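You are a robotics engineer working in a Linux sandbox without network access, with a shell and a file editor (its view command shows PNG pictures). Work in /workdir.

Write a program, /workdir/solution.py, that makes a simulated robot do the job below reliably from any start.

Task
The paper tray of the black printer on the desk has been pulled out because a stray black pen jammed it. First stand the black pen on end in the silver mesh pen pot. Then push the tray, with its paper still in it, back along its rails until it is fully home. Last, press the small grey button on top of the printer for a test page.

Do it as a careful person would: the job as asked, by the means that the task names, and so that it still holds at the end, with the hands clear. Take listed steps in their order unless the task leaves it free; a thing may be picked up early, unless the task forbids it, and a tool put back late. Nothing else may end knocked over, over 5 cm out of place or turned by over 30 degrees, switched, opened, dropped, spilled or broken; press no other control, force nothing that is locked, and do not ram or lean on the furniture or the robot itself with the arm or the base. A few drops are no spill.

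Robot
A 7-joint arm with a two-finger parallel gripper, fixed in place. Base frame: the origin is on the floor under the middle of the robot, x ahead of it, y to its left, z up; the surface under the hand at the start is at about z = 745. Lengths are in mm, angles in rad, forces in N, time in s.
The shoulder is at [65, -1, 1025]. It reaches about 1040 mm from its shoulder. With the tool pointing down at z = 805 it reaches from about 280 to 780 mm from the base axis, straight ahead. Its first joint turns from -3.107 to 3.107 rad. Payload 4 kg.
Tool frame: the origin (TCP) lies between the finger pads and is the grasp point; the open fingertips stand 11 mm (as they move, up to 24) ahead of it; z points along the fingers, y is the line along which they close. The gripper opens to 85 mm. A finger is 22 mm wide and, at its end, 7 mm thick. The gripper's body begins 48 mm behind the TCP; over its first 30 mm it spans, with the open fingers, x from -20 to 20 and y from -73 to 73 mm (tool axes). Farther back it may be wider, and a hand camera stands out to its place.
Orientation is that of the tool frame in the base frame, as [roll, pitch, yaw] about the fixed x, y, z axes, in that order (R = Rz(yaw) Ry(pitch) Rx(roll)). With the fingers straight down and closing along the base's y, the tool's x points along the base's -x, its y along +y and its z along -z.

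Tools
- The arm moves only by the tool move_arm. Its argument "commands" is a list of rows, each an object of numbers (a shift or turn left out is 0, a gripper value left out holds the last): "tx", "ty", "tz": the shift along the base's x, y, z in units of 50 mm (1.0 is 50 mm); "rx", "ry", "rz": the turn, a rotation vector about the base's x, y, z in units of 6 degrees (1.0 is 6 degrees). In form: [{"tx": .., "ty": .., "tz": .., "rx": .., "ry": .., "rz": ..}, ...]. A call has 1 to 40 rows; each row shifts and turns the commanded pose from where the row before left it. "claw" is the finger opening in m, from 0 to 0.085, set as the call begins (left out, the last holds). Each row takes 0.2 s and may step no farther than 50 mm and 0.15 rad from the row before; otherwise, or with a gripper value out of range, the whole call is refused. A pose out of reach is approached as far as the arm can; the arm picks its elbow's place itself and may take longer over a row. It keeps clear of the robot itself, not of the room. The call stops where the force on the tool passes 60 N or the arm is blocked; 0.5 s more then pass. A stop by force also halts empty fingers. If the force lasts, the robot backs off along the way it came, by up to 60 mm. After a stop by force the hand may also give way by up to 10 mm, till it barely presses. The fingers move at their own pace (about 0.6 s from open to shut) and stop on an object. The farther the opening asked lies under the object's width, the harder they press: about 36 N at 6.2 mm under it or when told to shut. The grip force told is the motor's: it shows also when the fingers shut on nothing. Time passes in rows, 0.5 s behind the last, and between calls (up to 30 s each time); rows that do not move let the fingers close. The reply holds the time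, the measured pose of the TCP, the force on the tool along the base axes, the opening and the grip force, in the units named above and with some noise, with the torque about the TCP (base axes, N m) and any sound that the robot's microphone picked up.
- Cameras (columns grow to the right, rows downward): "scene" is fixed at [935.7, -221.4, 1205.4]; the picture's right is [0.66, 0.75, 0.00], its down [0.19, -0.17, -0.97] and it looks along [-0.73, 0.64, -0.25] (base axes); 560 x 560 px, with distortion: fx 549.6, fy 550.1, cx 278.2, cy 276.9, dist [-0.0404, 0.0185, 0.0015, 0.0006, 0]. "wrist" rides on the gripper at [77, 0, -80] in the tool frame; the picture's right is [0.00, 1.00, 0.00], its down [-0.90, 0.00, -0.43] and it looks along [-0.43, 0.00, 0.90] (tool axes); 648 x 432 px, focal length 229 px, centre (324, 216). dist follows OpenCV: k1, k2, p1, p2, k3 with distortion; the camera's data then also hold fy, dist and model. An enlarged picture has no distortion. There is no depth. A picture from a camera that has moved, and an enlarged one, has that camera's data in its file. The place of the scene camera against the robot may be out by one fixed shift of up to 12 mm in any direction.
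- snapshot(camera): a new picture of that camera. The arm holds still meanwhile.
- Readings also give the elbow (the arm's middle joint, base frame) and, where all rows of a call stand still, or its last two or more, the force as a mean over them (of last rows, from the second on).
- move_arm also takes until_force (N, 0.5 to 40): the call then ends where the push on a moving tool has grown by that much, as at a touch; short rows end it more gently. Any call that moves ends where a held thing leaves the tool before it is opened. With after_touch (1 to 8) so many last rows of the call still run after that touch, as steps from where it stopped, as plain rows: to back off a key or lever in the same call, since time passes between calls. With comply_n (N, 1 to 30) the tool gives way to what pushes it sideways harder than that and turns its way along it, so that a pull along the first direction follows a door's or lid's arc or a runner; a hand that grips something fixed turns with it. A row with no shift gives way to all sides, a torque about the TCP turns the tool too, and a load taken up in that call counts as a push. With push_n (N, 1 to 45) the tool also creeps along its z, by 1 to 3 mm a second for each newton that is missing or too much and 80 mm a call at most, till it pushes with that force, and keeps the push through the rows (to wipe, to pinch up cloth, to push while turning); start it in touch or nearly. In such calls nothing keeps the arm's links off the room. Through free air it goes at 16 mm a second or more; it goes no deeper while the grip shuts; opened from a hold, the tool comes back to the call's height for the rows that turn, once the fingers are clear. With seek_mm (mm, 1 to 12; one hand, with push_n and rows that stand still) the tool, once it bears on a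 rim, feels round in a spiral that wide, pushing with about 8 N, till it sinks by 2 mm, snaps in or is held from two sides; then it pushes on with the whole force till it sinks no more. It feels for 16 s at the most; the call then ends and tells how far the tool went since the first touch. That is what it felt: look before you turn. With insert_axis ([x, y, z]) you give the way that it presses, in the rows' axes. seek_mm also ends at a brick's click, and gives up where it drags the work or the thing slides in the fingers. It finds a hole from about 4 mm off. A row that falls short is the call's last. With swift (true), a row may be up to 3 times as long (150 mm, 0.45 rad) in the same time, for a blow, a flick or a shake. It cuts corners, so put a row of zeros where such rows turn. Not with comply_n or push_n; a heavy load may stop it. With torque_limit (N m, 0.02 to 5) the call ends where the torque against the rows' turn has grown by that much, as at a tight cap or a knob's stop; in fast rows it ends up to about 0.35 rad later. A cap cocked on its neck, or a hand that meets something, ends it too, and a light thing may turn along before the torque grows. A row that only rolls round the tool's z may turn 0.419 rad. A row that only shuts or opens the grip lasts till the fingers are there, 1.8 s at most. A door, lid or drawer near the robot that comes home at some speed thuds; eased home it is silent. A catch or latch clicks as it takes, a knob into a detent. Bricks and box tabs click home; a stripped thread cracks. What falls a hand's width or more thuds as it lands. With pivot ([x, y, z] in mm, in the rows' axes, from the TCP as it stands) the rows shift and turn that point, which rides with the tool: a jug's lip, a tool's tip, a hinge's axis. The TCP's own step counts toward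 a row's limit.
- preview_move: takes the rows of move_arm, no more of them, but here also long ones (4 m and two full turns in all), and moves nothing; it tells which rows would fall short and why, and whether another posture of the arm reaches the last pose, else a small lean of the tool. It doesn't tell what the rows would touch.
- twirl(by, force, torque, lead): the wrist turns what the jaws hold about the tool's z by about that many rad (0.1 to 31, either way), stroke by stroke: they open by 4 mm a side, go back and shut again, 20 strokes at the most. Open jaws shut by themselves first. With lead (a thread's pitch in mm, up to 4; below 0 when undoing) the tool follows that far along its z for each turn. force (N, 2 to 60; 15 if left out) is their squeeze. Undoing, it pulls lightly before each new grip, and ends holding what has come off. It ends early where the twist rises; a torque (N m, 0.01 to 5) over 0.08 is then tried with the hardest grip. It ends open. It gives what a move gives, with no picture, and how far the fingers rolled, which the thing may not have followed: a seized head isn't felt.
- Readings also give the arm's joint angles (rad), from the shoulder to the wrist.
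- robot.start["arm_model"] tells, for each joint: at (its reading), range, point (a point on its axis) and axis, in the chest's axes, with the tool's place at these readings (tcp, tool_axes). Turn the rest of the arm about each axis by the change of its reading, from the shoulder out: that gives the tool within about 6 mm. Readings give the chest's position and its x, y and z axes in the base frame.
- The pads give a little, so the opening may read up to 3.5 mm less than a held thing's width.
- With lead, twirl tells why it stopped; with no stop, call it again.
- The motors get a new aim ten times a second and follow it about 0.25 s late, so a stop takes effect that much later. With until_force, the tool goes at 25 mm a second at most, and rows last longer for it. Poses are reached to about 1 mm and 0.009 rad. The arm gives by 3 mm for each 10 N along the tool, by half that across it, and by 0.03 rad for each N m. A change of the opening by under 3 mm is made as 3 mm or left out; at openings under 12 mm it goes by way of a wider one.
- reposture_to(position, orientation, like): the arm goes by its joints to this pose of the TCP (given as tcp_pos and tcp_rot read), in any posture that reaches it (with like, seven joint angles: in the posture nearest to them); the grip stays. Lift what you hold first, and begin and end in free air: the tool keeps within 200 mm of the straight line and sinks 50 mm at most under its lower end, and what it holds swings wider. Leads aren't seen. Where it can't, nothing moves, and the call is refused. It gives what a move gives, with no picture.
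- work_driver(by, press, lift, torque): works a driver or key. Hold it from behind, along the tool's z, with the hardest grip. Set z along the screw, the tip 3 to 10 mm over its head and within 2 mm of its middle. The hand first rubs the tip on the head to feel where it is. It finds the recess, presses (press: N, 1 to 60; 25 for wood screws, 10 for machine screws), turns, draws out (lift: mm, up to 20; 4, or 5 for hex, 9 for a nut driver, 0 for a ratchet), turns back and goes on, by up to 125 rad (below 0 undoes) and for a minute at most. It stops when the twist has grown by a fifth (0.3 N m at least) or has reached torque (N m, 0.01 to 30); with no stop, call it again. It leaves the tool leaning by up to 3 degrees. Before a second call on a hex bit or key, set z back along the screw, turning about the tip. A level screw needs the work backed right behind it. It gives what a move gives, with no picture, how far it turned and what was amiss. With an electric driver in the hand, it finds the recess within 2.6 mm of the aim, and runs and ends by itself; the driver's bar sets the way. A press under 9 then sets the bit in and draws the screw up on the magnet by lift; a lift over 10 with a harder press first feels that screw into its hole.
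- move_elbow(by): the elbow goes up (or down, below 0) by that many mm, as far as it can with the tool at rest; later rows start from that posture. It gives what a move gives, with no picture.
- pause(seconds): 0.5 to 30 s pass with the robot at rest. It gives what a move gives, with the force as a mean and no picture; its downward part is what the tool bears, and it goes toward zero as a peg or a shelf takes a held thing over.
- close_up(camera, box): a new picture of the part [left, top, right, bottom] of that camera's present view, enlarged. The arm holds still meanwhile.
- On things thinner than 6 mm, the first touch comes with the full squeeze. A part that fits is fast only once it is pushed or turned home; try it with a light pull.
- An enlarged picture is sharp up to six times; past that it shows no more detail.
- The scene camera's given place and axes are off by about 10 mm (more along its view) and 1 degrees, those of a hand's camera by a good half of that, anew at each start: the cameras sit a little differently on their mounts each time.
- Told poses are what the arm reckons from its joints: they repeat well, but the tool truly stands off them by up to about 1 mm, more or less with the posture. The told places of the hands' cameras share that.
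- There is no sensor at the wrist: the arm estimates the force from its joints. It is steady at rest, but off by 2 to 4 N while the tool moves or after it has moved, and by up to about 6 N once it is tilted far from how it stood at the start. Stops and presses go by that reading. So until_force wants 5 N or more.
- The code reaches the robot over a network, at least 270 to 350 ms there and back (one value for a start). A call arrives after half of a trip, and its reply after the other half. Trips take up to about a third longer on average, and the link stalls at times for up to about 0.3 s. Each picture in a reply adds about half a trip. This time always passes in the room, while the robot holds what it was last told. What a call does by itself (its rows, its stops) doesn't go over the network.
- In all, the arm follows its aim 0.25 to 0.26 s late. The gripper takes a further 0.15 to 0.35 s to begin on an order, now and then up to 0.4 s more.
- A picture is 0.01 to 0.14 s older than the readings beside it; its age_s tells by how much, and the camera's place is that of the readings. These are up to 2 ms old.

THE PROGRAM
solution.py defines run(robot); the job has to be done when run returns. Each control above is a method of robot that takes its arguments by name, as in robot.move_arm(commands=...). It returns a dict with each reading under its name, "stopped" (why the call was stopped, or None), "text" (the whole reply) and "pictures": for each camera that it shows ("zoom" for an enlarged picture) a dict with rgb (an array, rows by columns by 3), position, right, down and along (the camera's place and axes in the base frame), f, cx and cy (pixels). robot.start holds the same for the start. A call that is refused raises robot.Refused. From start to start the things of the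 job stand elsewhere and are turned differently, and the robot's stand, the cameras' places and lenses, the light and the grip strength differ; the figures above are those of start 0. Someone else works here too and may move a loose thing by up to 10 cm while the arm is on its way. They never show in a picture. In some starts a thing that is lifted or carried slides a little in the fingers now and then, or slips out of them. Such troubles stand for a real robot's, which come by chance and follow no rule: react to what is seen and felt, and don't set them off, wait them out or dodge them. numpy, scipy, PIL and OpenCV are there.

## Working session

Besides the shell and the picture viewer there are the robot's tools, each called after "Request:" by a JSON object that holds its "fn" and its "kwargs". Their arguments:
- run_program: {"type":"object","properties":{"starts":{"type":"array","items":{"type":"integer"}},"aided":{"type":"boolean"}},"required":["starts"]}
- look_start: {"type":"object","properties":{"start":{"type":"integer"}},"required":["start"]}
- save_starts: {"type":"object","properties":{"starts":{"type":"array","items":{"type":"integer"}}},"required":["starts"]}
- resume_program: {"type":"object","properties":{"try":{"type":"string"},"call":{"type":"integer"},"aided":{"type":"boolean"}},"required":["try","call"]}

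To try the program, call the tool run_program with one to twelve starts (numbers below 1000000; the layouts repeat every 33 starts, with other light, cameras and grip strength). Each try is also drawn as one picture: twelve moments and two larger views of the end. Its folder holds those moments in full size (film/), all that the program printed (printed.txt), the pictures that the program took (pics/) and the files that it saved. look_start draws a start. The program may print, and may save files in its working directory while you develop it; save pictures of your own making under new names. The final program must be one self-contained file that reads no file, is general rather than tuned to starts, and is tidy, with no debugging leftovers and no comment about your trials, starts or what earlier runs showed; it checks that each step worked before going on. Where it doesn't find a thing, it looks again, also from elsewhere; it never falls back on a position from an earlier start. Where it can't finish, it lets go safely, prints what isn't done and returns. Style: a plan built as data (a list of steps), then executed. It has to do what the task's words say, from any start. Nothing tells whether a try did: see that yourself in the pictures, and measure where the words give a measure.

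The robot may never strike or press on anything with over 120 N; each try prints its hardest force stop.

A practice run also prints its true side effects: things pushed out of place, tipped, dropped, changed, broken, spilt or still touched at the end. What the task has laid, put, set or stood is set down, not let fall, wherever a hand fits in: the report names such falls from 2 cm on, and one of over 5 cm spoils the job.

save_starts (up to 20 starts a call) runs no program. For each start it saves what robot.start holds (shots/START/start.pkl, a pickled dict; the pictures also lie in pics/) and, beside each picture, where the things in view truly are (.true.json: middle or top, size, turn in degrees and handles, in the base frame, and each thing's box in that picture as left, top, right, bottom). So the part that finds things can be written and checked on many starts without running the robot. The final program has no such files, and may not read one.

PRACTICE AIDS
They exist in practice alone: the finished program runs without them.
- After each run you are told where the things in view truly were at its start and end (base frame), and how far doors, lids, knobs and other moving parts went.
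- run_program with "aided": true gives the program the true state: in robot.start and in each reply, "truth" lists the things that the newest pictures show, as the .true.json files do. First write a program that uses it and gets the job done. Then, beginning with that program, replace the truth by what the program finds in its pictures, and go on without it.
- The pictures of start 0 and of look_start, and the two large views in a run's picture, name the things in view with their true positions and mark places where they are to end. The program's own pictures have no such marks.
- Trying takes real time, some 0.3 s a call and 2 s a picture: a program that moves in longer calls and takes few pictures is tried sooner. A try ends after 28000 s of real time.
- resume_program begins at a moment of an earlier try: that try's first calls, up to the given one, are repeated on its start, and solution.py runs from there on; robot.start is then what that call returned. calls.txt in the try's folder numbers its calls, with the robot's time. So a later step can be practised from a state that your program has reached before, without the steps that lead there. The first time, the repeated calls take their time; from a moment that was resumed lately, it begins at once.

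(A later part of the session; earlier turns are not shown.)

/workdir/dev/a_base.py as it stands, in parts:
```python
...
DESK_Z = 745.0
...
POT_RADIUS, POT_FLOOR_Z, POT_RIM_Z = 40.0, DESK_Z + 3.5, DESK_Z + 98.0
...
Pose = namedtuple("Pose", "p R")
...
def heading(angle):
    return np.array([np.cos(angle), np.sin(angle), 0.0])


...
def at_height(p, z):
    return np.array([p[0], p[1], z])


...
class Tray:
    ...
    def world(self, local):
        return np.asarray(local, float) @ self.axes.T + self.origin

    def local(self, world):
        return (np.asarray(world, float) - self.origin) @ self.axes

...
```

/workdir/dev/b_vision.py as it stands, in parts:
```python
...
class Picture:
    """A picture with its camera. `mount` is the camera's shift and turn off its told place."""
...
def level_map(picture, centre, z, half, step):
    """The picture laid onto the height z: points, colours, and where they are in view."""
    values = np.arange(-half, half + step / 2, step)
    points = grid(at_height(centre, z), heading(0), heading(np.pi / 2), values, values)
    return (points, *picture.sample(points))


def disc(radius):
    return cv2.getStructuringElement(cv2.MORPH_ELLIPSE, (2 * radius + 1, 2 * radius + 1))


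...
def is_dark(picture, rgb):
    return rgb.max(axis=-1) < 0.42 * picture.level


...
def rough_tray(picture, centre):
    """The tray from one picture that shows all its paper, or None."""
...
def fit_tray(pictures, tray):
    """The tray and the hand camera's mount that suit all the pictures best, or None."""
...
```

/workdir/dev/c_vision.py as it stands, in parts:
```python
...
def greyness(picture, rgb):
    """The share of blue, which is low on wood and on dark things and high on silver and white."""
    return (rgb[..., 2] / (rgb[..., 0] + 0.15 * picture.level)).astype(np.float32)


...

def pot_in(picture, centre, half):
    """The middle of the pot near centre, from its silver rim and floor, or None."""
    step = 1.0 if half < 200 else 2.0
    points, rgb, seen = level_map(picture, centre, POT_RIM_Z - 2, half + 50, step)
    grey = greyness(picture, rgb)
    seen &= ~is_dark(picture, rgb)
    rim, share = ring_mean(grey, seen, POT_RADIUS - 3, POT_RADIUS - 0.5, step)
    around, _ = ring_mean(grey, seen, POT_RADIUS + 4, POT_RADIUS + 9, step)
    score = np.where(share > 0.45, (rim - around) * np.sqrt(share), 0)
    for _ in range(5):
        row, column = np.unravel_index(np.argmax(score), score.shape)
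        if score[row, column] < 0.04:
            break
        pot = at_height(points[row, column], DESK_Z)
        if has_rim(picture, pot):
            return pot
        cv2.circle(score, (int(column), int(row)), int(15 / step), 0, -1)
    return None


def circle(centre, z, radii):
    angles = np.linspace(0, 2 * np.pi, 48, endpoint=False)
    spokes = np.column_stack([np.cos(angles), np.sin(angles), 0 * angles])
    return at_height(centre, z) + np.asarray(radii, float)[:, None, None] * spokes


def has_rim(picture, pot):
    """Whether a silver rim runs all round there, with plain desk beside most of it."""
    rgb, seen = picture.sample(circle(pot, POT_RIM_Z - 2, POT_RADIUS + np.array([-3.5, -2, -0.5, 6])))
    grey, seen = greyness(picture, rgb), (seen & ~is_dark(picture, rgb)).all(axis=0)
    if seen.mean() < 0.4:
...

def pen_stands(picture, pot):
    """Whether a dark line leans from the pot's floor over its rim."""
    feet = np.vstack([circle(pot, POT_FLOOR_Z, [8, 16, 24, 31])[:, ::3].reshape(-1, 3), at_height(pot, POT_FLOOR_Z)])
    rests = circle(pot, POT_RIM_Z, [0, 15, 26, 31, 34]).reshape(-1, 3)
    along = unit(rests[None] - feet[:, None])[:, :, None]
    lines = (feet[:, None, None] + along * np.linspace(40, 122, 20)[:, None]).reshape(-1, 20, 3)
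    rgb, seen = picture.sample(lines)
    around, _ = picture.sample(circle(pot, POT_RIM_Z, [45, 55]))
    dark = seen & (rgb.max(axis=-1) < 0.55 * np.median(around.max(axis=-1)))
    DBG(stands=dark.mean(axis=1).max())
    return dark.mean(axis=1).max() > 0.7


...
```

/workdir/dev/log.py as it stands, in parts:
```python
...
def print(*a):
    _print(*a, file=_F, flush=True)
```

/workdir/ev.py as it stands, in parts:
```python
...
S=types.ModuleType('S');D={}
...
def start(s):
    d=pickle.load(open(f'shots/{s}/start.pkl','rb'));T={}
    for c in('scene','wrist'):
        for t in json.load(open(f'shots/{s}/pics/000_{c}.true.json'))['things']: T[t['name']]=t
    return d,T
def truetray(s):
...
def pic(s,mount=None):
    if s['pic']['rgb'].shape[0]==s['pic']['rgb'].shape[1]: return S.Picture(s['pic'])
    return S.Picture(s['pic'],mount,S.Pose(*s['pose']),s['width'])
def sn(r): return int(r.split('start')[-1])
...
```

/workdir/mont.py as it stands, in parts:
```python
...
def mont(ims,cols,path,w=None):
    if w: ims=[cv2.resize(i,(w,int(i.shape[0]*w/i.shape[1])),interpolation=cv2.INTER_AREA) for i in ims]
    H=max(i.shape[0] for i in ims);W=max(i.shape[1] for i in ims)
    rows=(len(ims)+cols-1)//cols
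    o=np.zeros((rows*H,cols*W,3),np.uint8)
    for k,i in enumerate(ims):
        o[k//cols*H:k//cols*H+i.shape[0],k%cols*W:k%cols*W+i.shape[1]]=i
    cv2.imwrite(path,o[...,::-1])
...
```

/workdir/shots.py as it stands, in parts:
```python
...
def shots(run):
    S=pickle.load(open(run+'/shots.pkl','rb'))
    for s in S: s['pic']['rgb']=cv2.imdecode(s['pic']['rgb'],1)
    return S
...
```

```bash
cd /workdir && cat dev/aided.py dev/log.py ev.py e4.py shots.py
```

```text
Grasp = namedtuple("Grasp", "pose opening foot along cost")

def truth(arm, name, camera='scene'):
    for cam in (camera, 'wrist'):
        r = arm.robot.snapshot(camera=cam)
        for t in r['truth']:
            if t['name'] == name: return t
    raise Failure('no ' + name)

def view_pose(arm, target, distance, lean, spin):
    out = arm.outward(target)
    z = unit(np.tan(lean) * out - UP)
    p = target - distance * z
    for _ in range(4):
        pose = arm.spun(p, z, spin)
        p = target - pose.R @ (CAMERA_AT + distance * unit(np.array([-0.12, 0, 1])))
    return arm.spun(p, z, spin)

def grasps(arm, tray, centre, axis, floor):
    out = []
    for sign, pitch, roll, offset, opening in itertools.product((1, -1), np.radians([45, 35, 25, 15]), np.radians([0, -5, 5, -10, 10]), (45, 38, 30, 22), (28, 20)):
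        along = sign * axis
        R = leaning(along, pitch, roll)
        drop = np.linalg.solve(np.array([R[:, 0], R[:, 1], R[:, 2]]).T, UP)
        grip = centre - offset * along
        corner = np.array([-PAD_HALF, 0, TIP])
        fingers = finger_points(opening)
        down = R @ np.array([-np.sin(pitch), 0, np.cos(pitch)])
        p = grip - R @ corner
        low = (p + fingers @ R.T)[:, 2].min()
        p = p + down * (low - floor - 0.5) / -down[2]
        pose = Pose(p, R)
        ease = min(arm.ease(pose), arm.ease(shifted(pose, 100 * UP)))
        if ease < 0: continue
        f = tray.distance(placed(pose, fingers)).min()
        b = tray.distance(placed(pose, body_points(opening))).min()
        if f < 2.5 or b < 6: continue
        cost = (1 - ease) * 2 + abs(np.degrees(pitch) - 33) / 15 + abs(np.degrees(roll)) / 5 + (45 - offset) / 12 + (28 - opening) / 8 + max(0, 8 - f) / 3 + max(0, 18 - b) / 6
        out.append((cost, Grasp(pose, opening, R.T @ (centre + PEN_LENGTH / 2 * along - p), R.T @ along, cost), (sign, round(np.degrees(pitch)), round(np.degrees(roll)), offset, opening, round(ease,2), round(f,1), round(b,1))))
    out.sort(key=lambda c: c[0])
    return out

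def over_pot(arm, tray, pot, g):
    best = None
    for az in np.radians(np.arange(0, 360, 10)):
        h = heading(az); lean = np.radians(10)
        d = np.sin(lean) * h - np.cos(lean) * UP
        y = np.cross(-UP, h)
        R = np.column_stack([d, y, np.cross(d, y)]) @ np.column_stack([g.along, [0, 1, 0], np.cross(g.along, [0, 1, 0])]).T
        pose = Pose(at_height(pot, POT_FLOOR_Z) - R @ g.foot, R)
        ease = min(arm.ease(pose), arm.ease(shifted(pose, 130 * UP)))
        clear = tray.distance(placed(pose, body_points(12))).min()
        cost = 4 * (1 - ease) + abs(arm.spin(pose) - arm.spin(g.pose)) + max(0, 60 - clear) / 10
        if ease > 0 and (best is None or cost < best[0]): best = cost, pose, (np.degrees(az), ease, clear, pot_distance(pot, placed(pose, np.vstack([body_points(30), finger_points(30)]))).min())
    return best

def run(robot):
    try: run2(robot)
    except Exception as e: print('ERR', repr(e))
    pass
def run2(robot):
    arm = Arm(robot)
    T = {t['name']: t for t in robot.start['truth']}
    t = T['laser printer paper tray']; inward = -np.array(t['axis'])
    o = np.array(t['handles'][0]) + 42 * inward
    tray = Tray(o[0], o[1], np.arctan2(inward[1], inward[0]) - np.pi / 2, 208)
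    mid = tray.world([0, 95, PAPER_Z])
    s = np.sign(arm.present_spin())
    snap = lambda n, c='wrist': KEEP(n, arm, robot.snapshot(camera=c))
    for i, (dist, lean, spin) in enumerate(((400, 0.3, s * 1.6), (330, 0.25, 0.0), (340, 0.25, -s * 1.5))):
        v = view_pose(arm, mid, dist, lean, spin); print('view', v.p.round(), round(arm.ease(v), 2))
        arm.go(v); snap(f'tray{i}')
    pen = truth(arm, 'pen', 'wrist')
    G = grasps(arm, tray, np.array(pen['centre']), heading(np.radians(pen['yaw'])), PAPER_Z)
    print('grasps', len(G), [(round(c, 1), i) for c, _, i in G[:2]])
    g = G[0][1]
    arm.go(shifted(g.pose, 190 * UP), shifted(g.pose, 60 * UP), claw=g.opening / 1000)
    snap('hover')
    arm.go(shifted(g.pose, 8 * UP), step=20)
    print('touch', arm.feel(-14 * UP, 5, 1), (arm.pose.p - g.pose.p).round(1))
    arm.follow([shifted(arm.pose, 1.5 * UP)])
    arm.grip(0)
    arm.go(shifted(arm.pose, 8 * UP), shifted(arm.pose, 12 * UP - 12 * tray.inward), shifted(arm.pose, 70 * UP - 20 * tray.inward), step=10)
    snap('held')
    pot = np.array(truth(arm, 'pen pot')['centre'])
    _, place, info = over_pot(arm, tray, pot, g); print('pot', info)
    arm.go(Pose(at_height((arm.pose.p + place.p) / 2, 930), arm.pose.R), step=20)
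    snap('carry')
    arm.go(shifted(place, 120 * UP), step=20)
    snap('overpot'); snap('overpot_s', 'scene')
    arm.go(shifted(place, 15 * UP), step=10)
    print('touch', arm.feel(-30 * UP, 5, 1), (arm.pose.p - place.p).round(1))
    snap('inpot')
    arm.follow([shifted(arm.pose, 1.5 * UP)])
    arm.grip(32)
    arm.go(shifted(arm.pose, -40 * arm.pose.R[:, 2] + 20 * UP), shifted(arm.pose, -40 * arm.pose.R[:, 2] + 110 * UP), step=15)
    arm.go(view_pose(arm, at_height(pot, 820), 270, 0.1, arm.spin(arm.pose)), claw=0.085)
    snap('stood')
    def push_pose(y, pitch):
        R = leaning(-tray.inward, -pitch)
        return Pose(tray.world([0, y, HANDLE_Z]) - R @ np.array([-PAD_HALF, 0, TIP - 11]), R)
    a = push_pose(HANDLE_FRONT - 12, 0.1)
    arm.go(Pose(at_height(a.p, 990), a.R), a, claw=0.0)
    print('touch', arm.feel(20 * tray.inward, 5, 1.5), tray.local(arm.pose.p - a.p + tray.origin).round(1))
    for y, pitch in ((20, .2), (80, .3), (165, .38)):
        print(arm.follow(arm.path(arm.pose, arm.present_spin(), push_pose(y, pitch), 5), until_force=35))
    for k in range(6):
        hit = arm.feel(4 * tray.inward, 35, 1)
        print(tray.local(placed(arm.pose, np.array([-PAD_HALF, 0, TIP - 11]))).round(1), np.dot(arm.state['ft_force'], tray.inward))
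        if hit or abs(np.dot(arm.state['ft_force'], tray.inward)) > 35: break
    arm.go(shifted(arm.pose, -40 * tray.inward), shifted(arm.pose, -80 * tray.inward + 230 * UP))
    arm.grip(85); snap('home'); snap('home_s', 'scene')
    b = tray.world([BUTTON_X, tray.face + BUTTON_BEHIND, BUTTON_Z])
    v = view_pose(arm, b, 200, 0.6, 0); print(v.p, arm.ease(v))
    arm.go(v); snap('button')
    out = arm.outward(b)
    for pitch in np.radians([10, 15, 20, 25, 30, 35, 40, 45]):
        R = leaning(out, pitch)
        press = Pose(b - R @ np.array([-PAD_HALF, 0, TIP]) , R)
        if arm.ease(shifted(press, 30 * UP)) > 0.3: break
    print('pitch', np.degrees(pitch))
    arm.go(shifted(press, 30 * UP), shifted(press, 5 * UP), claw=0.0)
    for k in range(12):
        hit = arm.feel(-1.5 * UP, 30, 0.75)
        print((arm.pose.p - press.p).round(1))
        if arm.state['ft_force'][2] > 20: break
    arm.go(v, claw=0.085); snap('pressed'); snap('pressed_s', 'scene')

import pickle, re
SHOTS = []
def LOG(arm, rows, options):
    s = arm.state
    extra = {k: v for k, v in s.items() if k not in ('text','time','tcp_pos','tcp_rot','ft_force','wrist_torque','width','finger_force','joint angles','elbow','chest position','chest axes','pictures','truth',"joints allow a turn about the tool's z of") and v is not None}
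    extra = {k: str(v)[:60] for k, v in extra.items() if k not in ('mean force',) and not k.startswith('stopped i')}
    print(f"  t={s['time']} n={len(rows)} {options} p={s['tcp_pos']} F={s['ft_force']} w={s['width']} g={s['finger_force']} q={np.round(s['joint angles'],2).tolist()} ez={s['elbow'][2]:.0f} spin={arm.spin(arm.pose):.2f} {extra}")
def KEEP(name, arm, reply, **more):
    pic = dict(next(iter(reply['pictures'].values())))
    pic['rgb'] = cv2.imencode('.png', pic['rgb'])[1]
    SHOTS.append(dict(name=name, pic=pic, pose=tuple(arm.pose), width=arm.width, truth=reply.get('truth'), **more))
    for t in reply.get('truth') or []:
        if t['name'] == 'pen': print('#', name, 'pen', t['centre'], t['yaw'], t['tilt'], 'in tool', ((t['centre'] - arm.pose.p) @ arm.pose.R).round(1), 'w', arm.width)
        if t['name'] == 'pen pot': print('#', name, 'pot', t['centre'])
    pickle.dump(SHOTS, open('shots.pkl', 'wb'))
_F = open('log.txt', 'w')
_print = print
def print(*a):
    _print(*a, file=_F, flush=True)
import numpy as np,pickle,json,cv2,glob,sys,time
np.set_printoptions(precision=2,suppress=True,linewidth=170)
from scipy.spatial.transform import Rotation
from shots import shots
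from mont import mont
import types,os
S=types.ModuleType('S');D={}
src=''.join(open('dev/'+f).read() for f in('a_base.py','b_vision.py','c_vision.py','d_plan.py') if os.path.exists('dev/'+f))
S.DBG=lambda **k:D.update(k);S.LOG=lambda *a:None
exec(compile(src,'src','exec'),S.__dict__)
def start(s):
    d=pickle.load(open(f'shots/{s}/start.pkl','rb'));T={}
    for c in('scene','wrist'):
        for t in json.load(open(f'shots/{s}/pics/000_{c}.true.json'))['things']: T[t['name']]=t
    return d,T
def truetray(s):
    t=start(s%33)[1]['laser printer paper tray'];inward=-np.array(t['axis']);o=np.array(t['handles'][0])+47.2*inward
    return S.Tray(o[0],o[1],np.arctan2(inward[1],inward[0])-np.pi/2,199.3)
def pic(s,mount=None):
    if s['pic']['rgb'].shape[0]==s['pic']['rgb'].shape[1]: return S.Picture(s['pic'])
    return S.Picture(s['pic'],mount,S.Pose(*s['pose']),s['width'])
def sn(r): return int(r.split('start')[-1])
from scipy.optimize import least_squares
def truemount(r):
    sh=[s for s in shots(r) if s['name'] in('tray0','tray1','tray2','hover','held')][:6];tt=truetray(sn(r));P=[pic(s) for s in sh]
    t,m=S.fit_tray(P[:3],S.rough_tray(P[0],tt.world([0,100,0])))
    for p in P:p.remount(m)
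    rays=[S.edge_rays(p,t,8) for p in P]
    def mis(v):
        e=[]
        for p,E in zip(P,rays):
            p.remount(v)
            for (ax,_,pl,z),ed in zip(S.tray_edges(tt),E): e.append(tt.local(p.hits(ed,z))[:,ax]-pl)
        return np.concatenate(e)
    return least_squares(mis,m,loss='soft_l1',f_scale=.3,x_scale=[1,1,1,.003,.003,.003]).x
from ev import *
tr=lambda s,n:next((t for t in s['truth'] if t['name']==n),None)
f=lambda v:'None' if v is None else ','.join('%.1f'%x for x in np.ravel(v))
for r in sorted(glob.glob('runs/00[45]_*')):
    sh=shots(r);tt=truetray(sn(r));P=[pic(s) for s in sh[:3]]
    t,m=S.fit_tray(P,S.rough_tray(P[0],tt.world([0,100,0])))
    o=[r[-6:],'tray',f(tt.local(t.origin)[:2]),f((np.degrees(t.values[2]-tt.values[2])+180)%360-180),f(t.face)];N={s['name']:s for s in sh}
    T=start(sn(r))[1];pot=np.array(T['pen pot']['centre']);btn=np.array(T['laser printer print button']['handles'][0])
    for n in('tray1','hover'):
        s=N[n];pen=S.lying_pen(pic(s,m),t,782.,t.world([0,110,0]),170);q=tr(s,'pen');a=S.heading(np.radians(q['yaw']))
        e=pen.centre-q['centre'] if pen else None
        o+=[n,pen and f([e@a,e@np.cross(a,S.UP),np.degrees(np.arcsin(np.cross(a,pen.axis*np.sign(pen.axis@a))[2]))]),f(D['pen'][1])]
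    o+=['fp',[n for n in('tray0','tray1','tray2','carry','stood') if S.lying_pen(pic(N[n],m),t,745.,t.world([0,-100,0]),450)]]
    o+=['\n   pot']
    for n,h in(('tray0',700),('carry',130),('overpot',130),('stood',130)):
        p=S.pot_in(pic(N[n],m),pot if h<200 else np.zeros(3),h);o+=[f(None if p is None else (p-pot)[:2])+'('+f(D.get('rim'))+')']
    p=pic(N['inpot'],m);o+=['floor',S.is_over_pot_floor(p,pot),S.is_over_pot_floor(p,pot+[50,0,0]),S.is_over_pot_floor(p,pot+[0,50,0]),'stands',S.pen_stands(pic(N['stood'],m),pot),f(D['stands'])]
    o+=['\n   held']
    for n in('held','carry','overpot'):
        s=N[n];q=tr(s,'pen');h=S.Pose(*s['pose']);c=(q['centre']-h.p)@h.R;al=S.Pose(*N['hover']['pose']).R[2]*-1;al=np.array([al[2],0,-al[0]]);al=S.unit(al)
        if s['width']>5:o+=[f(S.barrel_end(pic(s,m),c+71*al,al)),'w'+f(D['width'])]
    if 'button' in N:
        h=t.pushed(220);p=pic(N['button'],m);b=S.button_in(p,t.world([-157,t.face+49.5,968]))
        o+=['btn',f(None if b is None else (b-btn)[:2]),f(D['button']),S.tray_lamp_lit(p,t,btn),S.page_printed(p,t),S.page_printed(pic(N['pressed'],m),t)]
    print(*o)
import pickle,sys,cv2,glob
from mont import mont
def shots(run):
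    S=pickle.load(open(run+'/shots.pkl','rb'))
    for s in S: s['pic']['rgb']=cv2.imdecode(s['pic']['rgb'],1)
    return S
if __name__=='__main__':
    cols,w,names=int(sys.argv[1]),int(sys.argv[2]),sys.argv[3].split(',')
    ims=[]
    for r in sys.argv[4:]:
        for k,s in enumerate(shots(r)):
            if names==['all'] or s['name'] in names or str(k) in names:
                i=s['pic']['rgb'].copy();cv2.putText(i,r.split('/')[-1]+' %d '%k+s['name'],(5,22),0,.7,(255,0,0),2);ims.append(i)
    mont(ims,cols,'my/a.png',w or None)
```

```bash
cd /workdir && python shots.py 3 648 tray0,tray1,tray2,hover,held,carry,overpot,inpot,stood runs/005_start2 && cat mont.py && sed -n 1,30p runs/005_start2/log.txt | cut -c1-260
```

```text
import pickle,sys,cv2,numpy as np
def mont(ims,cols,path,w=None):
    if w: ims=[cv2.resize(i,(w,int(i.shape[0]*w/i.shape[1])),interpolation=cv2.INTER_AREA) for i in ims]
    H=max(i.shape[0] for i in ims);W=max(i.shape[1] for i in ims)
    rows=(len(ims)+cols-1)//cols
    o=np.zeros((rows*H,cols*W,3),np.uint8)
    for k,i in enumerate(ims):
        o[k//cols*H:k//cols*H+i.shape[0],k%cols*W:k%cols*W+i.shape[1]]=i
    cv2.imwrite(path,o[...,::-1])
if __name__=='__main__':
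    for c in('scene','wrist'):
      for b in range(3):
        ims=[]
        for s in range(b*12,b*12+12):
            d=pickle.load(open(f'shots/{s}/start.pkl','rb'))
            i=d['pictures'][c]['rgb'].copy()
            cv2.putText(i,str(s),(5,30),0,1,(255,0,0),2)
            ims.append(i)
        mont(ims,4 if c=='scene' else 3,f'my/{c}{b}.png',w=460 if c=='scene' else 600)
view [ 368.  470. 1084.] 1.0
  t=2.7 n=10 {} p=[367.5, 470.1, 1083.7] F=[0.5, 0.5, 0.7] w=85.2 g=0.1 q=[1.04, 0.39, 0.1, 1.3, -0.06, 1.16, 1.63] ez=1414 spin=1.60 {}
# tray0 pen [385.0, 541.0, 787.0] -58.0 0 in tool [ 21.1 -20.5 304.1] w 85.2
# tray0 pot [350.0, 200.0, 794.0]
view [ 341.  482. 1012.] 1.0
  t=7.5 n=17 {} p=[340.5, 482.3, 1012.7] F=[1.1, 0.4, 1.3] w=85.2 g=0.1 q=[1.32, 0.45, 0.43, 1.44, -0.24, 1.03, 0.18] ez=1402 spin=-0.01 {}
# tray1 pen [385.0, 541.0, 787.0] -58.0 0 in tool [ 13.9   8.3 236.9] w 85.2
# tray1 pot [350.0, 200.0, 794.0]
view [ 324.  525. 1029.] 1.0
  t=11.9 n=15 {} p=[322.8, 524.2, 1028.3] F=[0.1, 1.4, 0.3] w=85.2 g=0.1 q=[1.54, 0.56, 0.75, 1.3, -0.44, 1.18, -1.17] ez=1378 spin=-1.50 {}
  t=13.0 n=1 {} p=[325.7, 524.5, 1029.4] F=[0.3, 1.8, 0.6] w=85.2 g=0.1 q=[1.53, 0.57, 0.75, 1.29, -0.44, 1.18, -1.17] ez=1377 spin=-1.49 {}
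# tray2 pen [385.0, 541.0, 787.0] -58.0 0 in tool [ 39.6  24.  245.8] w 85.2
# tray2 pot [350.0, 200.0, 794.0]
grasps 189 [(np.float64(0.7), (-1, 25, 0, 45, 28, 1.0, np.float64(14.9), np.float64(17.3))), (np.float64(1.0), (-1, 35, 0, 45, 28, 1.0, np.float64(10.5), np.float64(13.0)))]
  t=22.8 n=38 {'claw': 0.028} p=[406.9, 504.5, 868.5] F=[0.1, 0.7, 0.9] w=27.6 g=0.1 q=[0.77, 0.81, 0.02, 1.32, -0.52, 0.99, 1.66] ez=1315 spin=1.64 {}
  t=23.9 n=1 {} p=[408.5, 502.5, 869.4] F=[0.9, 0.2, 0.0] w=27.6 g=0.0 q=[0.75, 0.81, 0.01, 1.32, -0.53, 0.99, 1.67] ez=1315 spin=1.66 {}
# hover pen [385.0, 541.0, 787.0] -58.0 0 in tool [ 5.7  0.3 93.8] w 27.6
# hover pot [350.0, 200.0, 794.0]
  t=25.9 n=3 {} p=[408.9, 502.7, 817.2] F=[-0.1, -0.2, -0.4] w=27.6 g=0.0 q=[0.74, 0.89, -0.02, 1.35, -0.54, 0.9, 1.72] ez=1291 spin=1.74 {}
  t=29.2 n=14 {'until_force': 5} p=[409.3, 502.8, 808.4] F=[0.7, 0.3, 1.5] w=27.6 g=0.1 q=[0.73, 0.9, -0.03, 1.35, -0.54, 0.88, 1.73] ez=1286 spin=1.75 {'stopped': 'stopped in row 12: the force on the tool changed by as much '}
touch True [ 0.4  0.1 -0.5]
  t=30.2 n=1 {} p=[409.5, 502.8, 809.6] F=[1.0, 0.4, 0.6] w=27.6 g=0.0 q=[0.73, 0.9, -0.03, 1.35, -0.54, 0.88, 1.73] ez=1287 spin=1.74 {}
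  t=32.3 n=0 {'claw': 0} p=[409.5, 502.8, 809.7] F=[0.8, 0.5, 0.5] w=9.2 g=28.7 q=[0.73, 0.9, -0.03, 1.35, -0.54, 0.88, 1.73] ez=1287 spin=1.74 {}
  t=34.9 n=9 {} p=[409.6, 482.3, 880.4] F=[0.4, 0.8, -0.2] w=9.2 g=29.0 q=[0.71, 0.77, -0.03, 1.36, -0.5, 1.0, 1.68] ez=1327 spin=1.69 {}
# held pen [385.0, 521.0, 857.0] -59.0 0 in tool [31.6 -0.2 40.6] w 9.2
# held pot [350.0, 200.0, 794.0]
pot (np.float64(110.0), 1.0, np.float64(98.4290466697659), np.float64(1.4349375755571145))
  t=38.5 n=8 {} p=[378.9, 341.4, 930.4] F=[1.6, -0.1, -0.2] w=9.2 g=28.7 q=[0.51, 0.49, -0.04, 1.71, -0.5, 1.02, 1.88] ez=1395 spin=1.89 {}
# carry pen [354.0, 380.0, 906.0] -58.0 2 in tool [31.2 -0.4 41.6] w 9.2
# carry pot [350.0, 200.0, 794.0]
```

View /workdir/my/a.png

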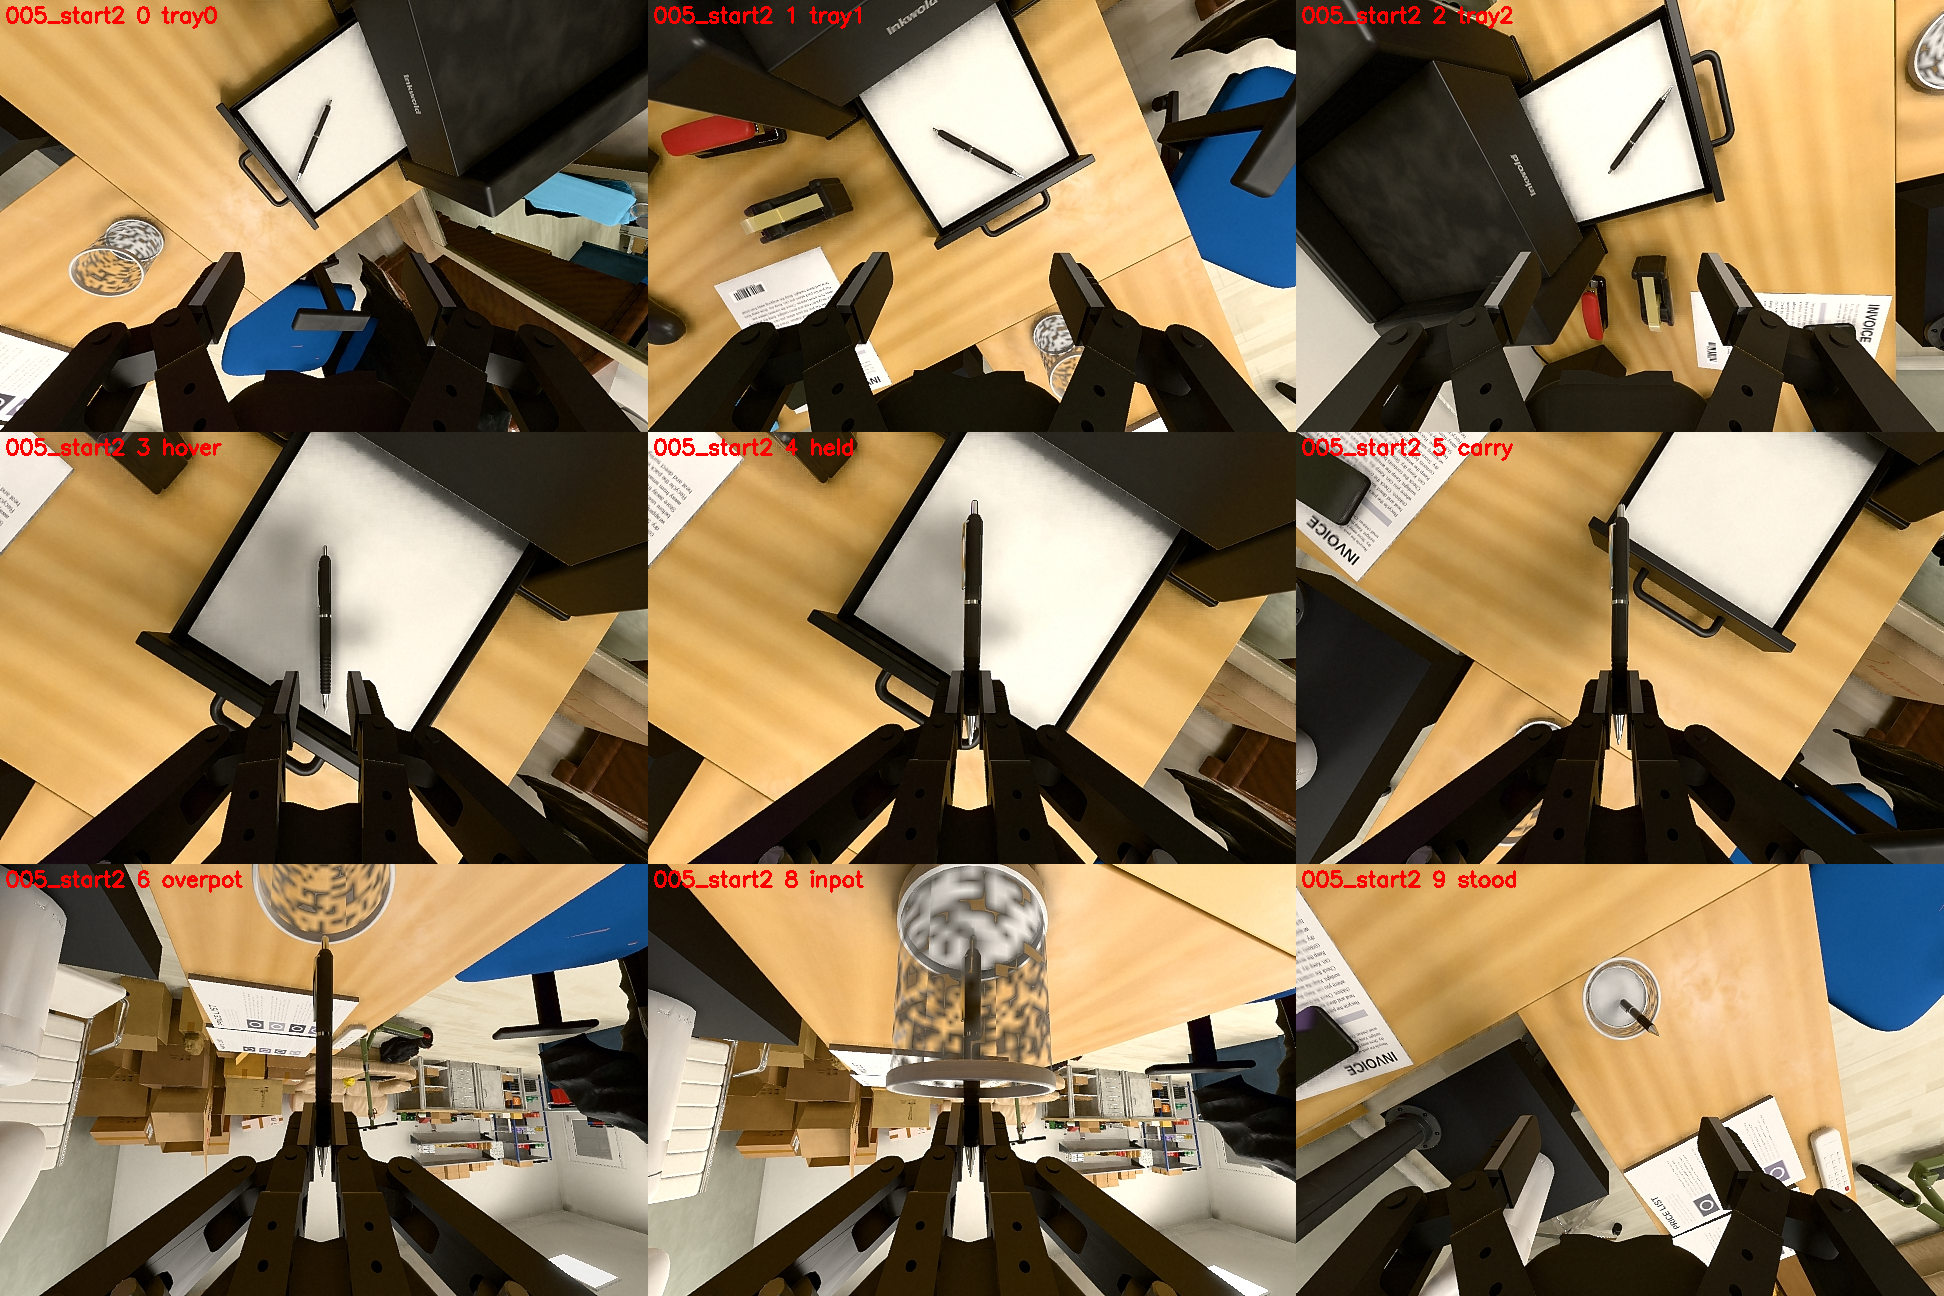

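```bash
cd /workdir && cat > t3.py <<'E'
from ev import *
for s in range(33):
    d,T=start(s);t=truetray(s)
    if 'pen' not in T: print(s,'no pen');continue
    c=np.array(T['pen']['centre']);a=S.heading(np.radians(T['pen']['yaw']))
    e=t.local(np.array([c+71*a,c-71*a]))[:,:2]
    sh=t.local([65,0,0])[:2]
    print(s,'A' if abs(t.inward[1])>.7 else 'B',e.round().astype(int).ravel(),'shoulder',sh.round(),'pot',t.local(T['pen pot']['centre'])[:2].round(), 'dist',np.hypot(*(c[:2]-[65,0])).round())
E
python t3.py; python -c "
from ev import *
d,T=start(0)
for k,v in T.items(): print(k,v.get('centre',v.get('top')),v.get('size'))
"
```

```text
0 A [  35   76 -105  103] shoulder [-425. -476.] pot [ -40. -276.] dist 687.0
1 A [-34 123 104  86] shoulder [-325. -476.] pot [ -40. -276.] dist 683.0
2 A [ 33   5 -43 125] shoulder [-325. -476.] pot [ -40. -276.] dist 629.0
3 A [-16  46 -44 185] shoulder [-325. -476.] pot [ -40. -276.] dist 661.0
4 A [ 95   9 -31  73] shoulder [-325. -526.] pot [ -40. -276.] dist 670.0
5 B [-26 175 -34  33] shoulder [-390. -411.] pot [ -40. -276.] dist 628.0
6 B [ 18 105 -90  14] shoulder [-440. -411.] pot [ -40. -276.] dist 621.0
7 B [ 93  64 -45  94] shoulder [-390. -411.] pot [ -40. -276.] dist 641.0
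8 B [-11 205 -31  64] shoulder [-390. -411.] pot [ -40. -276.] dist 659.0
9 A [-30  -2 106  37] shoulder [-325. -476.] pot [ -40. -276.] dist 613.0
10 A [  1 174 105  77] shoulder [-325. -476.] pot [ -40. -276.] dist 711.0
11 A [100  -1  72 138] shoulder [-325. -476.] pot [ -40. -276.] dist 683.0
12 A [ 61  -5 -47  86] shoulder [-375. -476.] pot [ -40. -276.] dist 643.0
13 A [-83 163 -17  38] shoulder [-425. -476.] pot [ -40. -276.] dist 688.0
14 A [-89 176  27  94] shoulder [-325. -476.] pot [ -40. -276.] dist 678.0
15 A [-19   2  69 114] shoulder [-375. -526.] pot [ -40. -276.] dist 708.0
16 B [ 73 183  33  47] shoulder [-440. -411.] pot [ -40. -276.] dist 721.0
17 A [-27  87 107 135] shoulder [-375. -476.] pot [ -40. -276.] dist 719.0
18 B [ 60 124 -60 199] shoulder [-440. -461.] pot [ -40. -276.] dist 763.0
19 A [ 27 151  89  23] shoulder [-425. -476.] pot [ -40. -276.] dist 742.0
20 B [-42  60  98  87] shoulder [-440. -411.] pot [ -40. -276.] dist 674.0
21 B [-87 156  27  72] shoulder [-390. -461.] pot [ -40. -276.] dist 678.0
22 A [-51 196   3  64] shoulder [-325. -476.] pot [ -40. -276.] dist 677.0
23 A [ -43   29 -101  159] shoulder [-325. -526.] pot [ -40. -276.] dist 670.0
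24 A [ 61 179 -77 142] shoulder [-325. -526.] pot [ -40. -276.] dist 757.0
25 A [ 87  48 -29 130] shoulder [-325. -476.] pot [ -40. -276.] dist 667.0
26 B [ 91 108 -49 133] shoulder [-390. -411.] pot [ -40. -276.] dist 672.0
27 A [ 53 102 -75 164] shoulder [-375. -476.] pot [ -40. -276.] dist 709.0
28 A [-66   2 -32 140] shoulder [-325. -476.] pot [ -40. -276.] dist 613.0
29 A [105  71 -23  11] shoulder [-325. -476.] pot [ -40. -276.] dist 633.0
30 A [ 68 147  56   5] shoulder [-375. -476.] pot [ -40. -276.] dist 704.0
31 A [ 49   8 -51 108] shoulder [-325. -476.] pot [ -40. -276.] dist 625.0
32 A [-51  80  79  22] shoulder [-325. -526.] pot [ -40. -276.] dist 669.0
pen [455.0, 566.0, 787.0] [142.0, 12.0, 10.0]
pen pot [450.0, 200.0, 794.0] [80.0, 80.0, 98.0]
laser printer paper tray [490.0, 571.0, 774.0] None
laser printer print button [333.0, 725.0, 964.0] None
invoice [50.0, 420.0, 746.0] [210.0, 297.0, 2.0]
```

```bash
cd /workdir && cat > e5.py <<'E'
from ev import *
ims=[]
for r in sorted(glob.glob('runs/00[45]_*')):
    sh=shots(r);tt=truetray(sn(r));P=[pic(s) for s in sh[:3]]
    t,m=S.fit_tray(P,S.rough_tray(P[0],tt.world([0,100,0])))
    T=start(sn(r))[1];pot=np.array(T['pen pot']['centre']);N={s['name']:s for s in sh}
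    d=start(sn(r))[0]
    L=[S.Picture(d['pictures']['scene']),S.Picture(d['pictures']['wrist'],m,S.Pose(np.array(d['tcp_pos']),Rotation.from_euler('xyz',d['tcp_rot']).as_matrix()))]+[pic(N[n],m) for n in('tray0','tray1','tray2','overpot','stood')]
    row=[]
    for p in L:
        pts,rgb,seen=S.level_map(p,pot,841,75,1.);row.append((rgb*(0.4+0.6*seen[...,None])).astype(np.uint8))
    for p in L[1:]:
        pts,rgb,seen=S.level_map(p,pot,841,75,1.);g=S.greyness(p,rgb);row.append(np.clip((g[...,None]-.2)*350,0,255).repeat(3,2).astype(np.uint8))
    ims+=row
mont(ims,13,'my/a.png')
E
python e5.py
```

```text
(no output)
```

View /workdir/my/a.png

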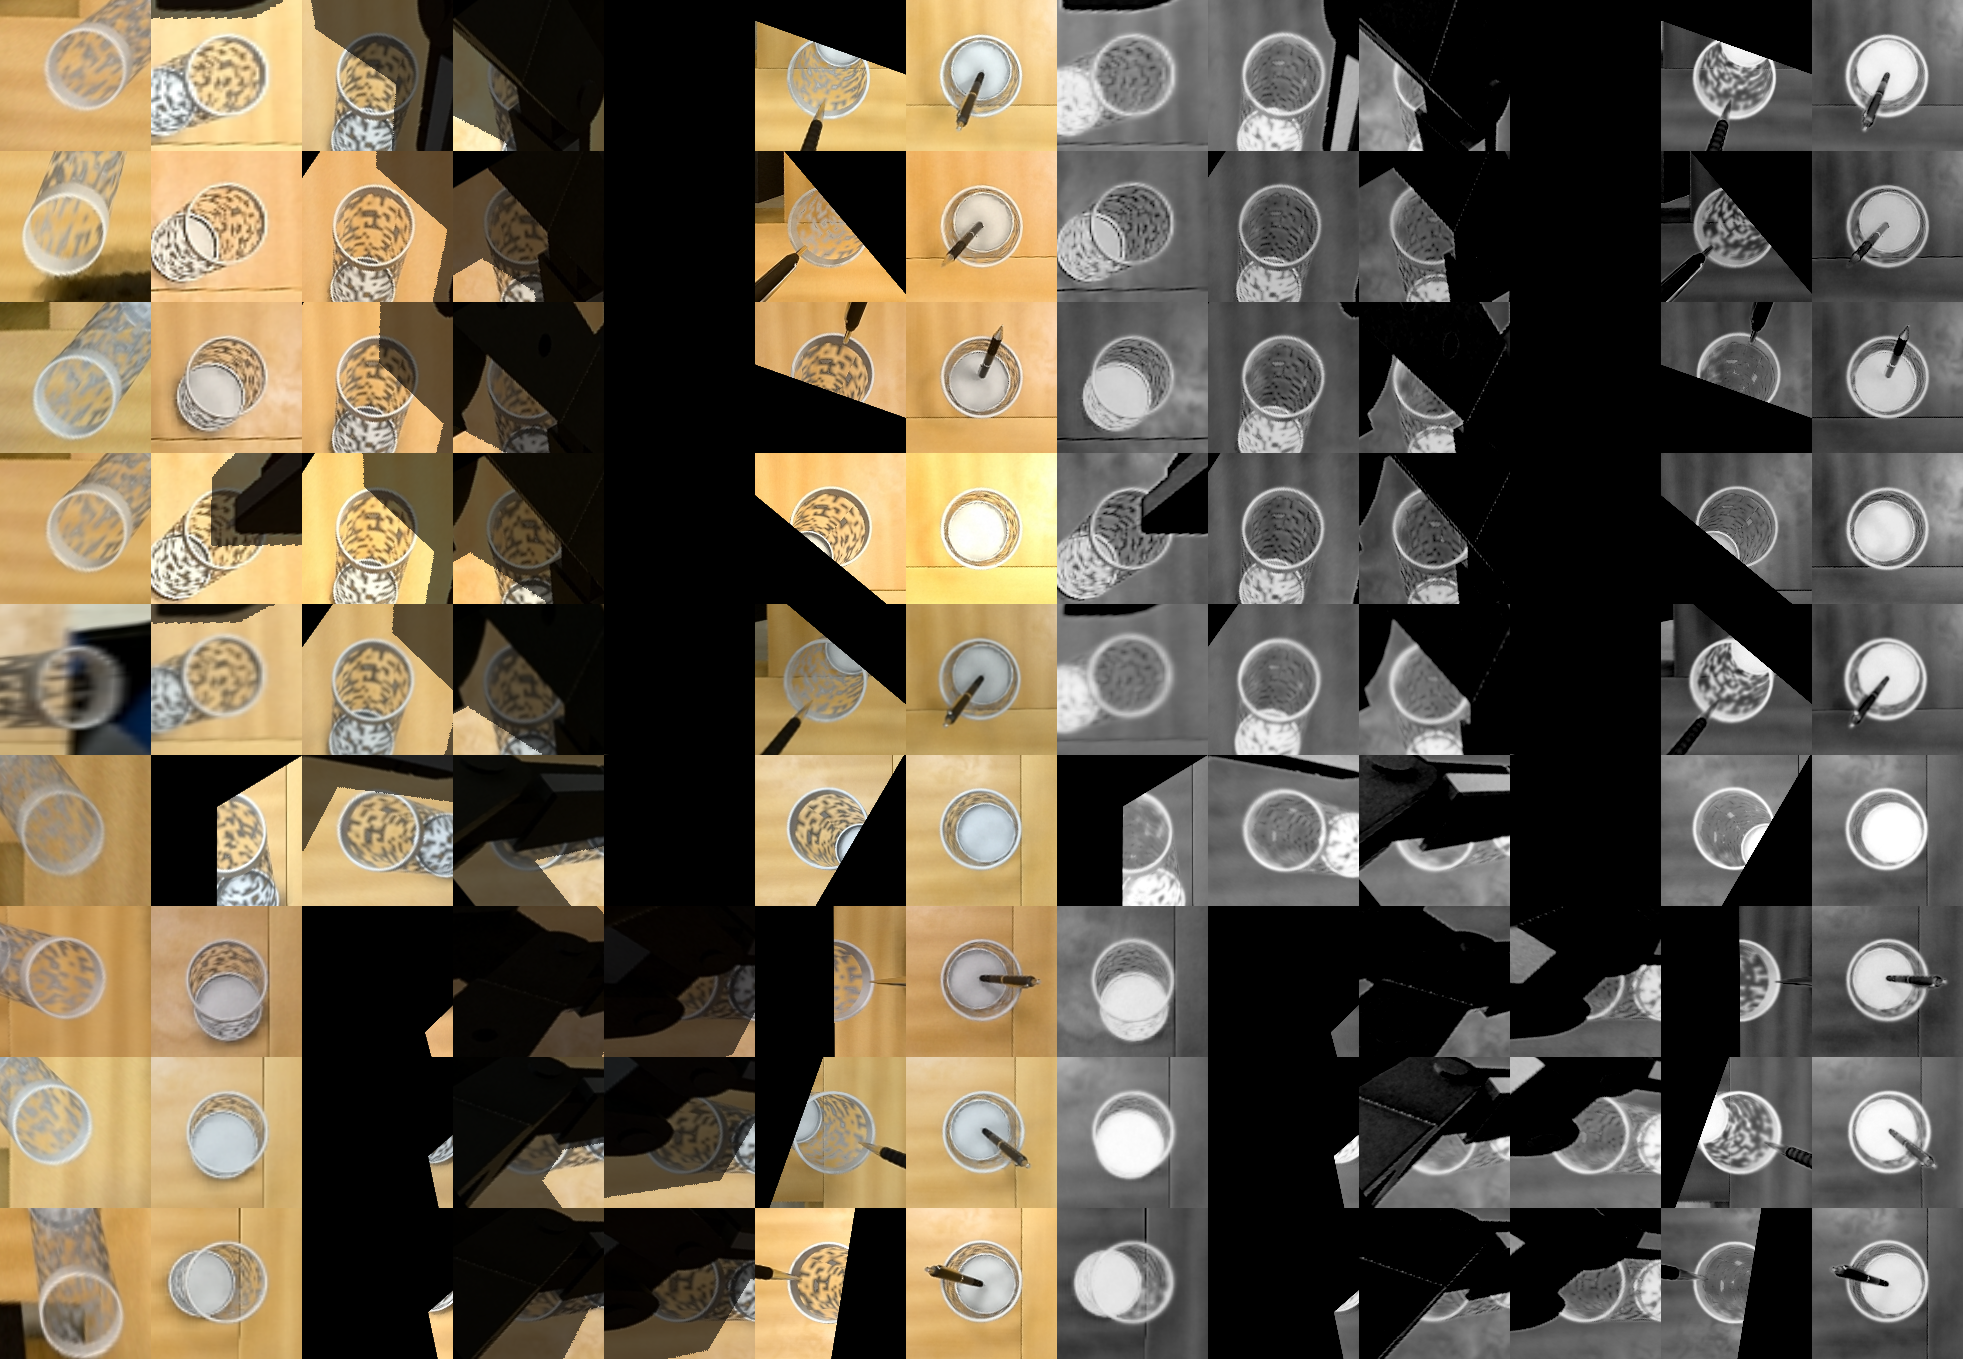

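```bash
cd /workdir && python - <<'E'
s=open('dev/c_vision.py').read()
a=s.index('def pot_in');b=s.index('def pen_stands')
s=s[:a]+'''def pot_in(picture, centre, half):
    """The middle of the pot within half of centre, from its round silver rim, or None."""
    step = 1.0 if half < 200 else 2.0
    points, rgb, seen = level_map(picture, centre, POT_RIM_Z - 2, half + 50, step)
    grey = np.where(seen & ~is_dark(picture, rgb), greyness(picture, rgb), np.nan)
    rim = cv2.dilate(np.nan_to_num(grey), disc(1)) + 0 * grey
    votes, count = np.zeros((2, *grey.shape), np.float32)
    for spoke in circle(np.zeros(3), 0, [1 / step])[0, :, 1::-1]:
        on, beside = (np.roll(values, -np.rint(radius * spoke).astype(int), (0, 1))
                      for values, radius in ((rim, POT_RADIUS - 2), (grey, POT_RADIUS + 4)))
        votes += np.nan_to_num(np.clip((on - beside - 0.04) / 0.1, 0, 1))
        count += np.isfinite(on - beside)
    score = cv2.GaussianBlur(votes / np.maximum(count, 30), (0, 0), 1.0)
    score[np.linalg.norm(level_of(points - centre), axis=-1) > half] = 0
    best = np.unravel_index(np.argmax(score), score.shape)
    DBG(pot=score[best], potmap=(points, score))
    return at_height(points[best], DESK_Z) if score[best] > 0.58 else None


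def level_of(v):
    return v[..., :2]


def circle(centre, z, radii):
    angles = np.linspace(0, 2 * np.pi, 48, endpoint=False)
    spokes = np.column_stack([np.cos(angles), np.sin(angles), 0 * angles])
    return at_height(centre, z) + np.asarray(radii, float)[:, None, None] * spokes


'''+s[b:]
open('dev/c_vision.py','w').write(s)
E
cat > e6.py <<'E'
from ev import *
def chk(p,pot,c,h):
    t0=time.time();S.pot_in(p,c,h);pts,sc=D['potmap'];d=np.linalg.norm(pts[...,:2]-pot[:2],axis=-1)
    i=np.unravel_index(np.argmax(sc*(d<30)),sc.shape)
    return '%.2f/%.2f(%2.0f)'%(sc[i],(sc*(d>30)).max(),d[i])
for r in sorted(glob.glob('runs/00[45]_*')):
    sh=shots(r);tt=truetray(sn(r));P=[pic(s) for s in sh[:3]]
    t,m=S.fit_tray(P,S.rough_tray(P[0],tt.world([0,100,0])))
    T=start(sn(r))[1];pot=np.array(T['pen pot']['centre']);N={s['name']:s for s in sh}
    print(r[-6:],*[chk(pic(N[n],m),pot,np.zeros(3),800) for n in('tray0','tray1','tray2','stood','home','button') if n in N],'|',*[chk(pic(N[n],m),pot,pot,130) for n in('overpot','stood')])
o=[]
for s in list(range(36))+[66,67,99,100]:
    d,T=start(s);pot=np.array(T['pen pot']['centre'])
    L=[S.Picture(d['pictures']['scene']),S.Picture(d['pictures']['wrist'],None,S.Pose(np.array(d['tcp_pos']),Rotation.from_euler('xyz',d['tcp_rot']).as_matrix()))]
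    o.append('%3d '%s+' '.join(chk(p,pot,np.zeros(3),800) for p in L))
for i in range(0,40,4):print(' | '.join(o[i:i+4]))
E
time python e6.py
```

```text
start0 0.58/0.55( 2) 0.00/0.51(30) 0.00/0.47(1671) 0.90/0.50( 0) | 0.98/0.39( 3) 0.97/0.33( 0)
start1 0.80/0.52( 4) 0.09/0.47(28) 0.00/0.45(1595) 0.88/0.55( 0) 0.00/0.50(1595) 0.00/0.40(1595) | 0.93/0.35( 2) 0.96/0.34( 0)
start2 0.82/0.44( 2) 0.00/0.46(1595) 0.00/0.33(1595) 0.86/0.52( 0) 0.00/0.50(1595) 0.00/0.36(1595) | 0.93/0.24( 6) 0.97/0.19( 1)
start3 0.80/0.50( 2) 0.10/0.47(28) 0.00/0.31(1595) 0.85/0.53( 0) 0.00/0.45(1595) 0.00/0.41(1595) | 0.91/0.24( 3) 0.95/0.26( 1)
start4 0.82/0.62( 4) 0.04/0.60(29) 0.00/0.33(1628) 0.91/0.52( 2) 0.00/0.54(1628) 0.00/0.41(1628) | 0.98/0.44( 5) 0.98/0.34( 2)
start5 0.80/0.71( 2) 0.14/0.63( 4) 0.00/0.47(1163) 0.91/0.64( 3) 0.00/0.50(1163) 0.00/0.45(1163) | 0.96/0.27( 4) 0.99/0.29( 2)
start6 0.00/0.31(1142) 0.00/0.70(1142) 0.00/0.71(1142) 0.89/0.51( 2) 0.00/0.54(1142) 0.00/0.56(1142) | 0.82/0.29( 5) 0.98/0.32( 2)
start7 0.07/0.42(29) 0.14/0.51( 6) 0.11/0.70(30) 0.89/0.49( 2) 0.00/0.51(1163) 0.00/0.36(1163) | 0.98/0.42( 3) 0.98/0.34( 2)
start8 0.07/0.35(30) 0.00/0.47(30) 0.10/0.60(30) 0.87/0.50( 2) 0.00/0.50(1163) 0.00/0.51(1163) | 0.97/0.25( 4) 0.98/0.28( 3)
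  0 0.68/0.73(12) 0.61/0.68( 7) |   1 0.65/0.60(14) 0.67/0.60(10) |   2 0.63/0.69(20) 0.74/0.49( 3) |   3 0.70/0.62(12) 0.80/0.56(10)
  4 0.33/0.53( 8) 0.64/0.69(10) |   5 0.61/0.78(13) 0.64/0.73(18) |   6 0.82/0.66(13) 0.74/0.71( 2) |   7 0.84/0.76(28) 0.80/0.69(11)
  8 0.51/0.73(22) 0.70/0.63( 6) |   9 0.67/0.71(19) 0.64/0.66( 9) |  10 0.60/0.74( 4) 0.45/0.72( 7) |  11 0.18/0.84(30) 0.82/0.64( 4)
 12 0.62/0.75(15) 0.60/0.83( 8) |  13 0.40/0.73(28) 0.48/0.65(15) |  14 0.53/0.76(24) 0.90/0.65( 2) |  15 0.44/0.77(13) 0.61/0.64(28)
 16 0.69/0.75(12) 0.81/0.67( 6) |  17 0.62/0.72( 2) 0.75/0.66( 6) |  18 0.75/0.69(24) 0.71/0.70( 4) |  19 0.63/0.70(24) 0.76/0.69( 2)
 20 0.61/0.73(15) 0.55/0.67(13) |  21 0.58/0.74(19) 0.73/0.73(13) |  22 0.55/0.76( 4) 0.78/0.66( 3) |  23 0.72/0.73( 9) 0.75/0.71( 4)
 24 0.55/0.75(28) 0.73/0.58( 6) |  25 0.44/0.88(30) 0.51/0.86(16) |  26 0.56/0.72(26) 0.69/0.70( 4) |  27 0.54/0.73(13) 0.80/0.71(10)
 28 0.51/0.74(28) 0.80/0.72( 3) |  29 0.67/0.56(12) 0.50/0.78(10) |  30 0.59/0.73(20) 0.72/0.43( 6) |  31 0.56/0.74(22) 0.71/0.65( 4)
 32 0.62/0.72(21) 0.81/0.58( 4) |  33 0.72/0.66( 6) 0.45/0.74(24) |  34 0.67/0.74( 8) 0.72/0.71(13) |  35 0.50/0.77(19) 0.57/0.84( 9)
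 66 0.82/0.66(24) 0.72/0.71(12) |  67 0.69/0.73(11) 0.64/0.62( 8) |  99 0.66/0.73(11) 0.68/0.85(11) | 100 0.35/0.71(30) 0.63/0.87( 8)
real	0m35.441s
user	0m34.409s
sys	0m2.005s
```

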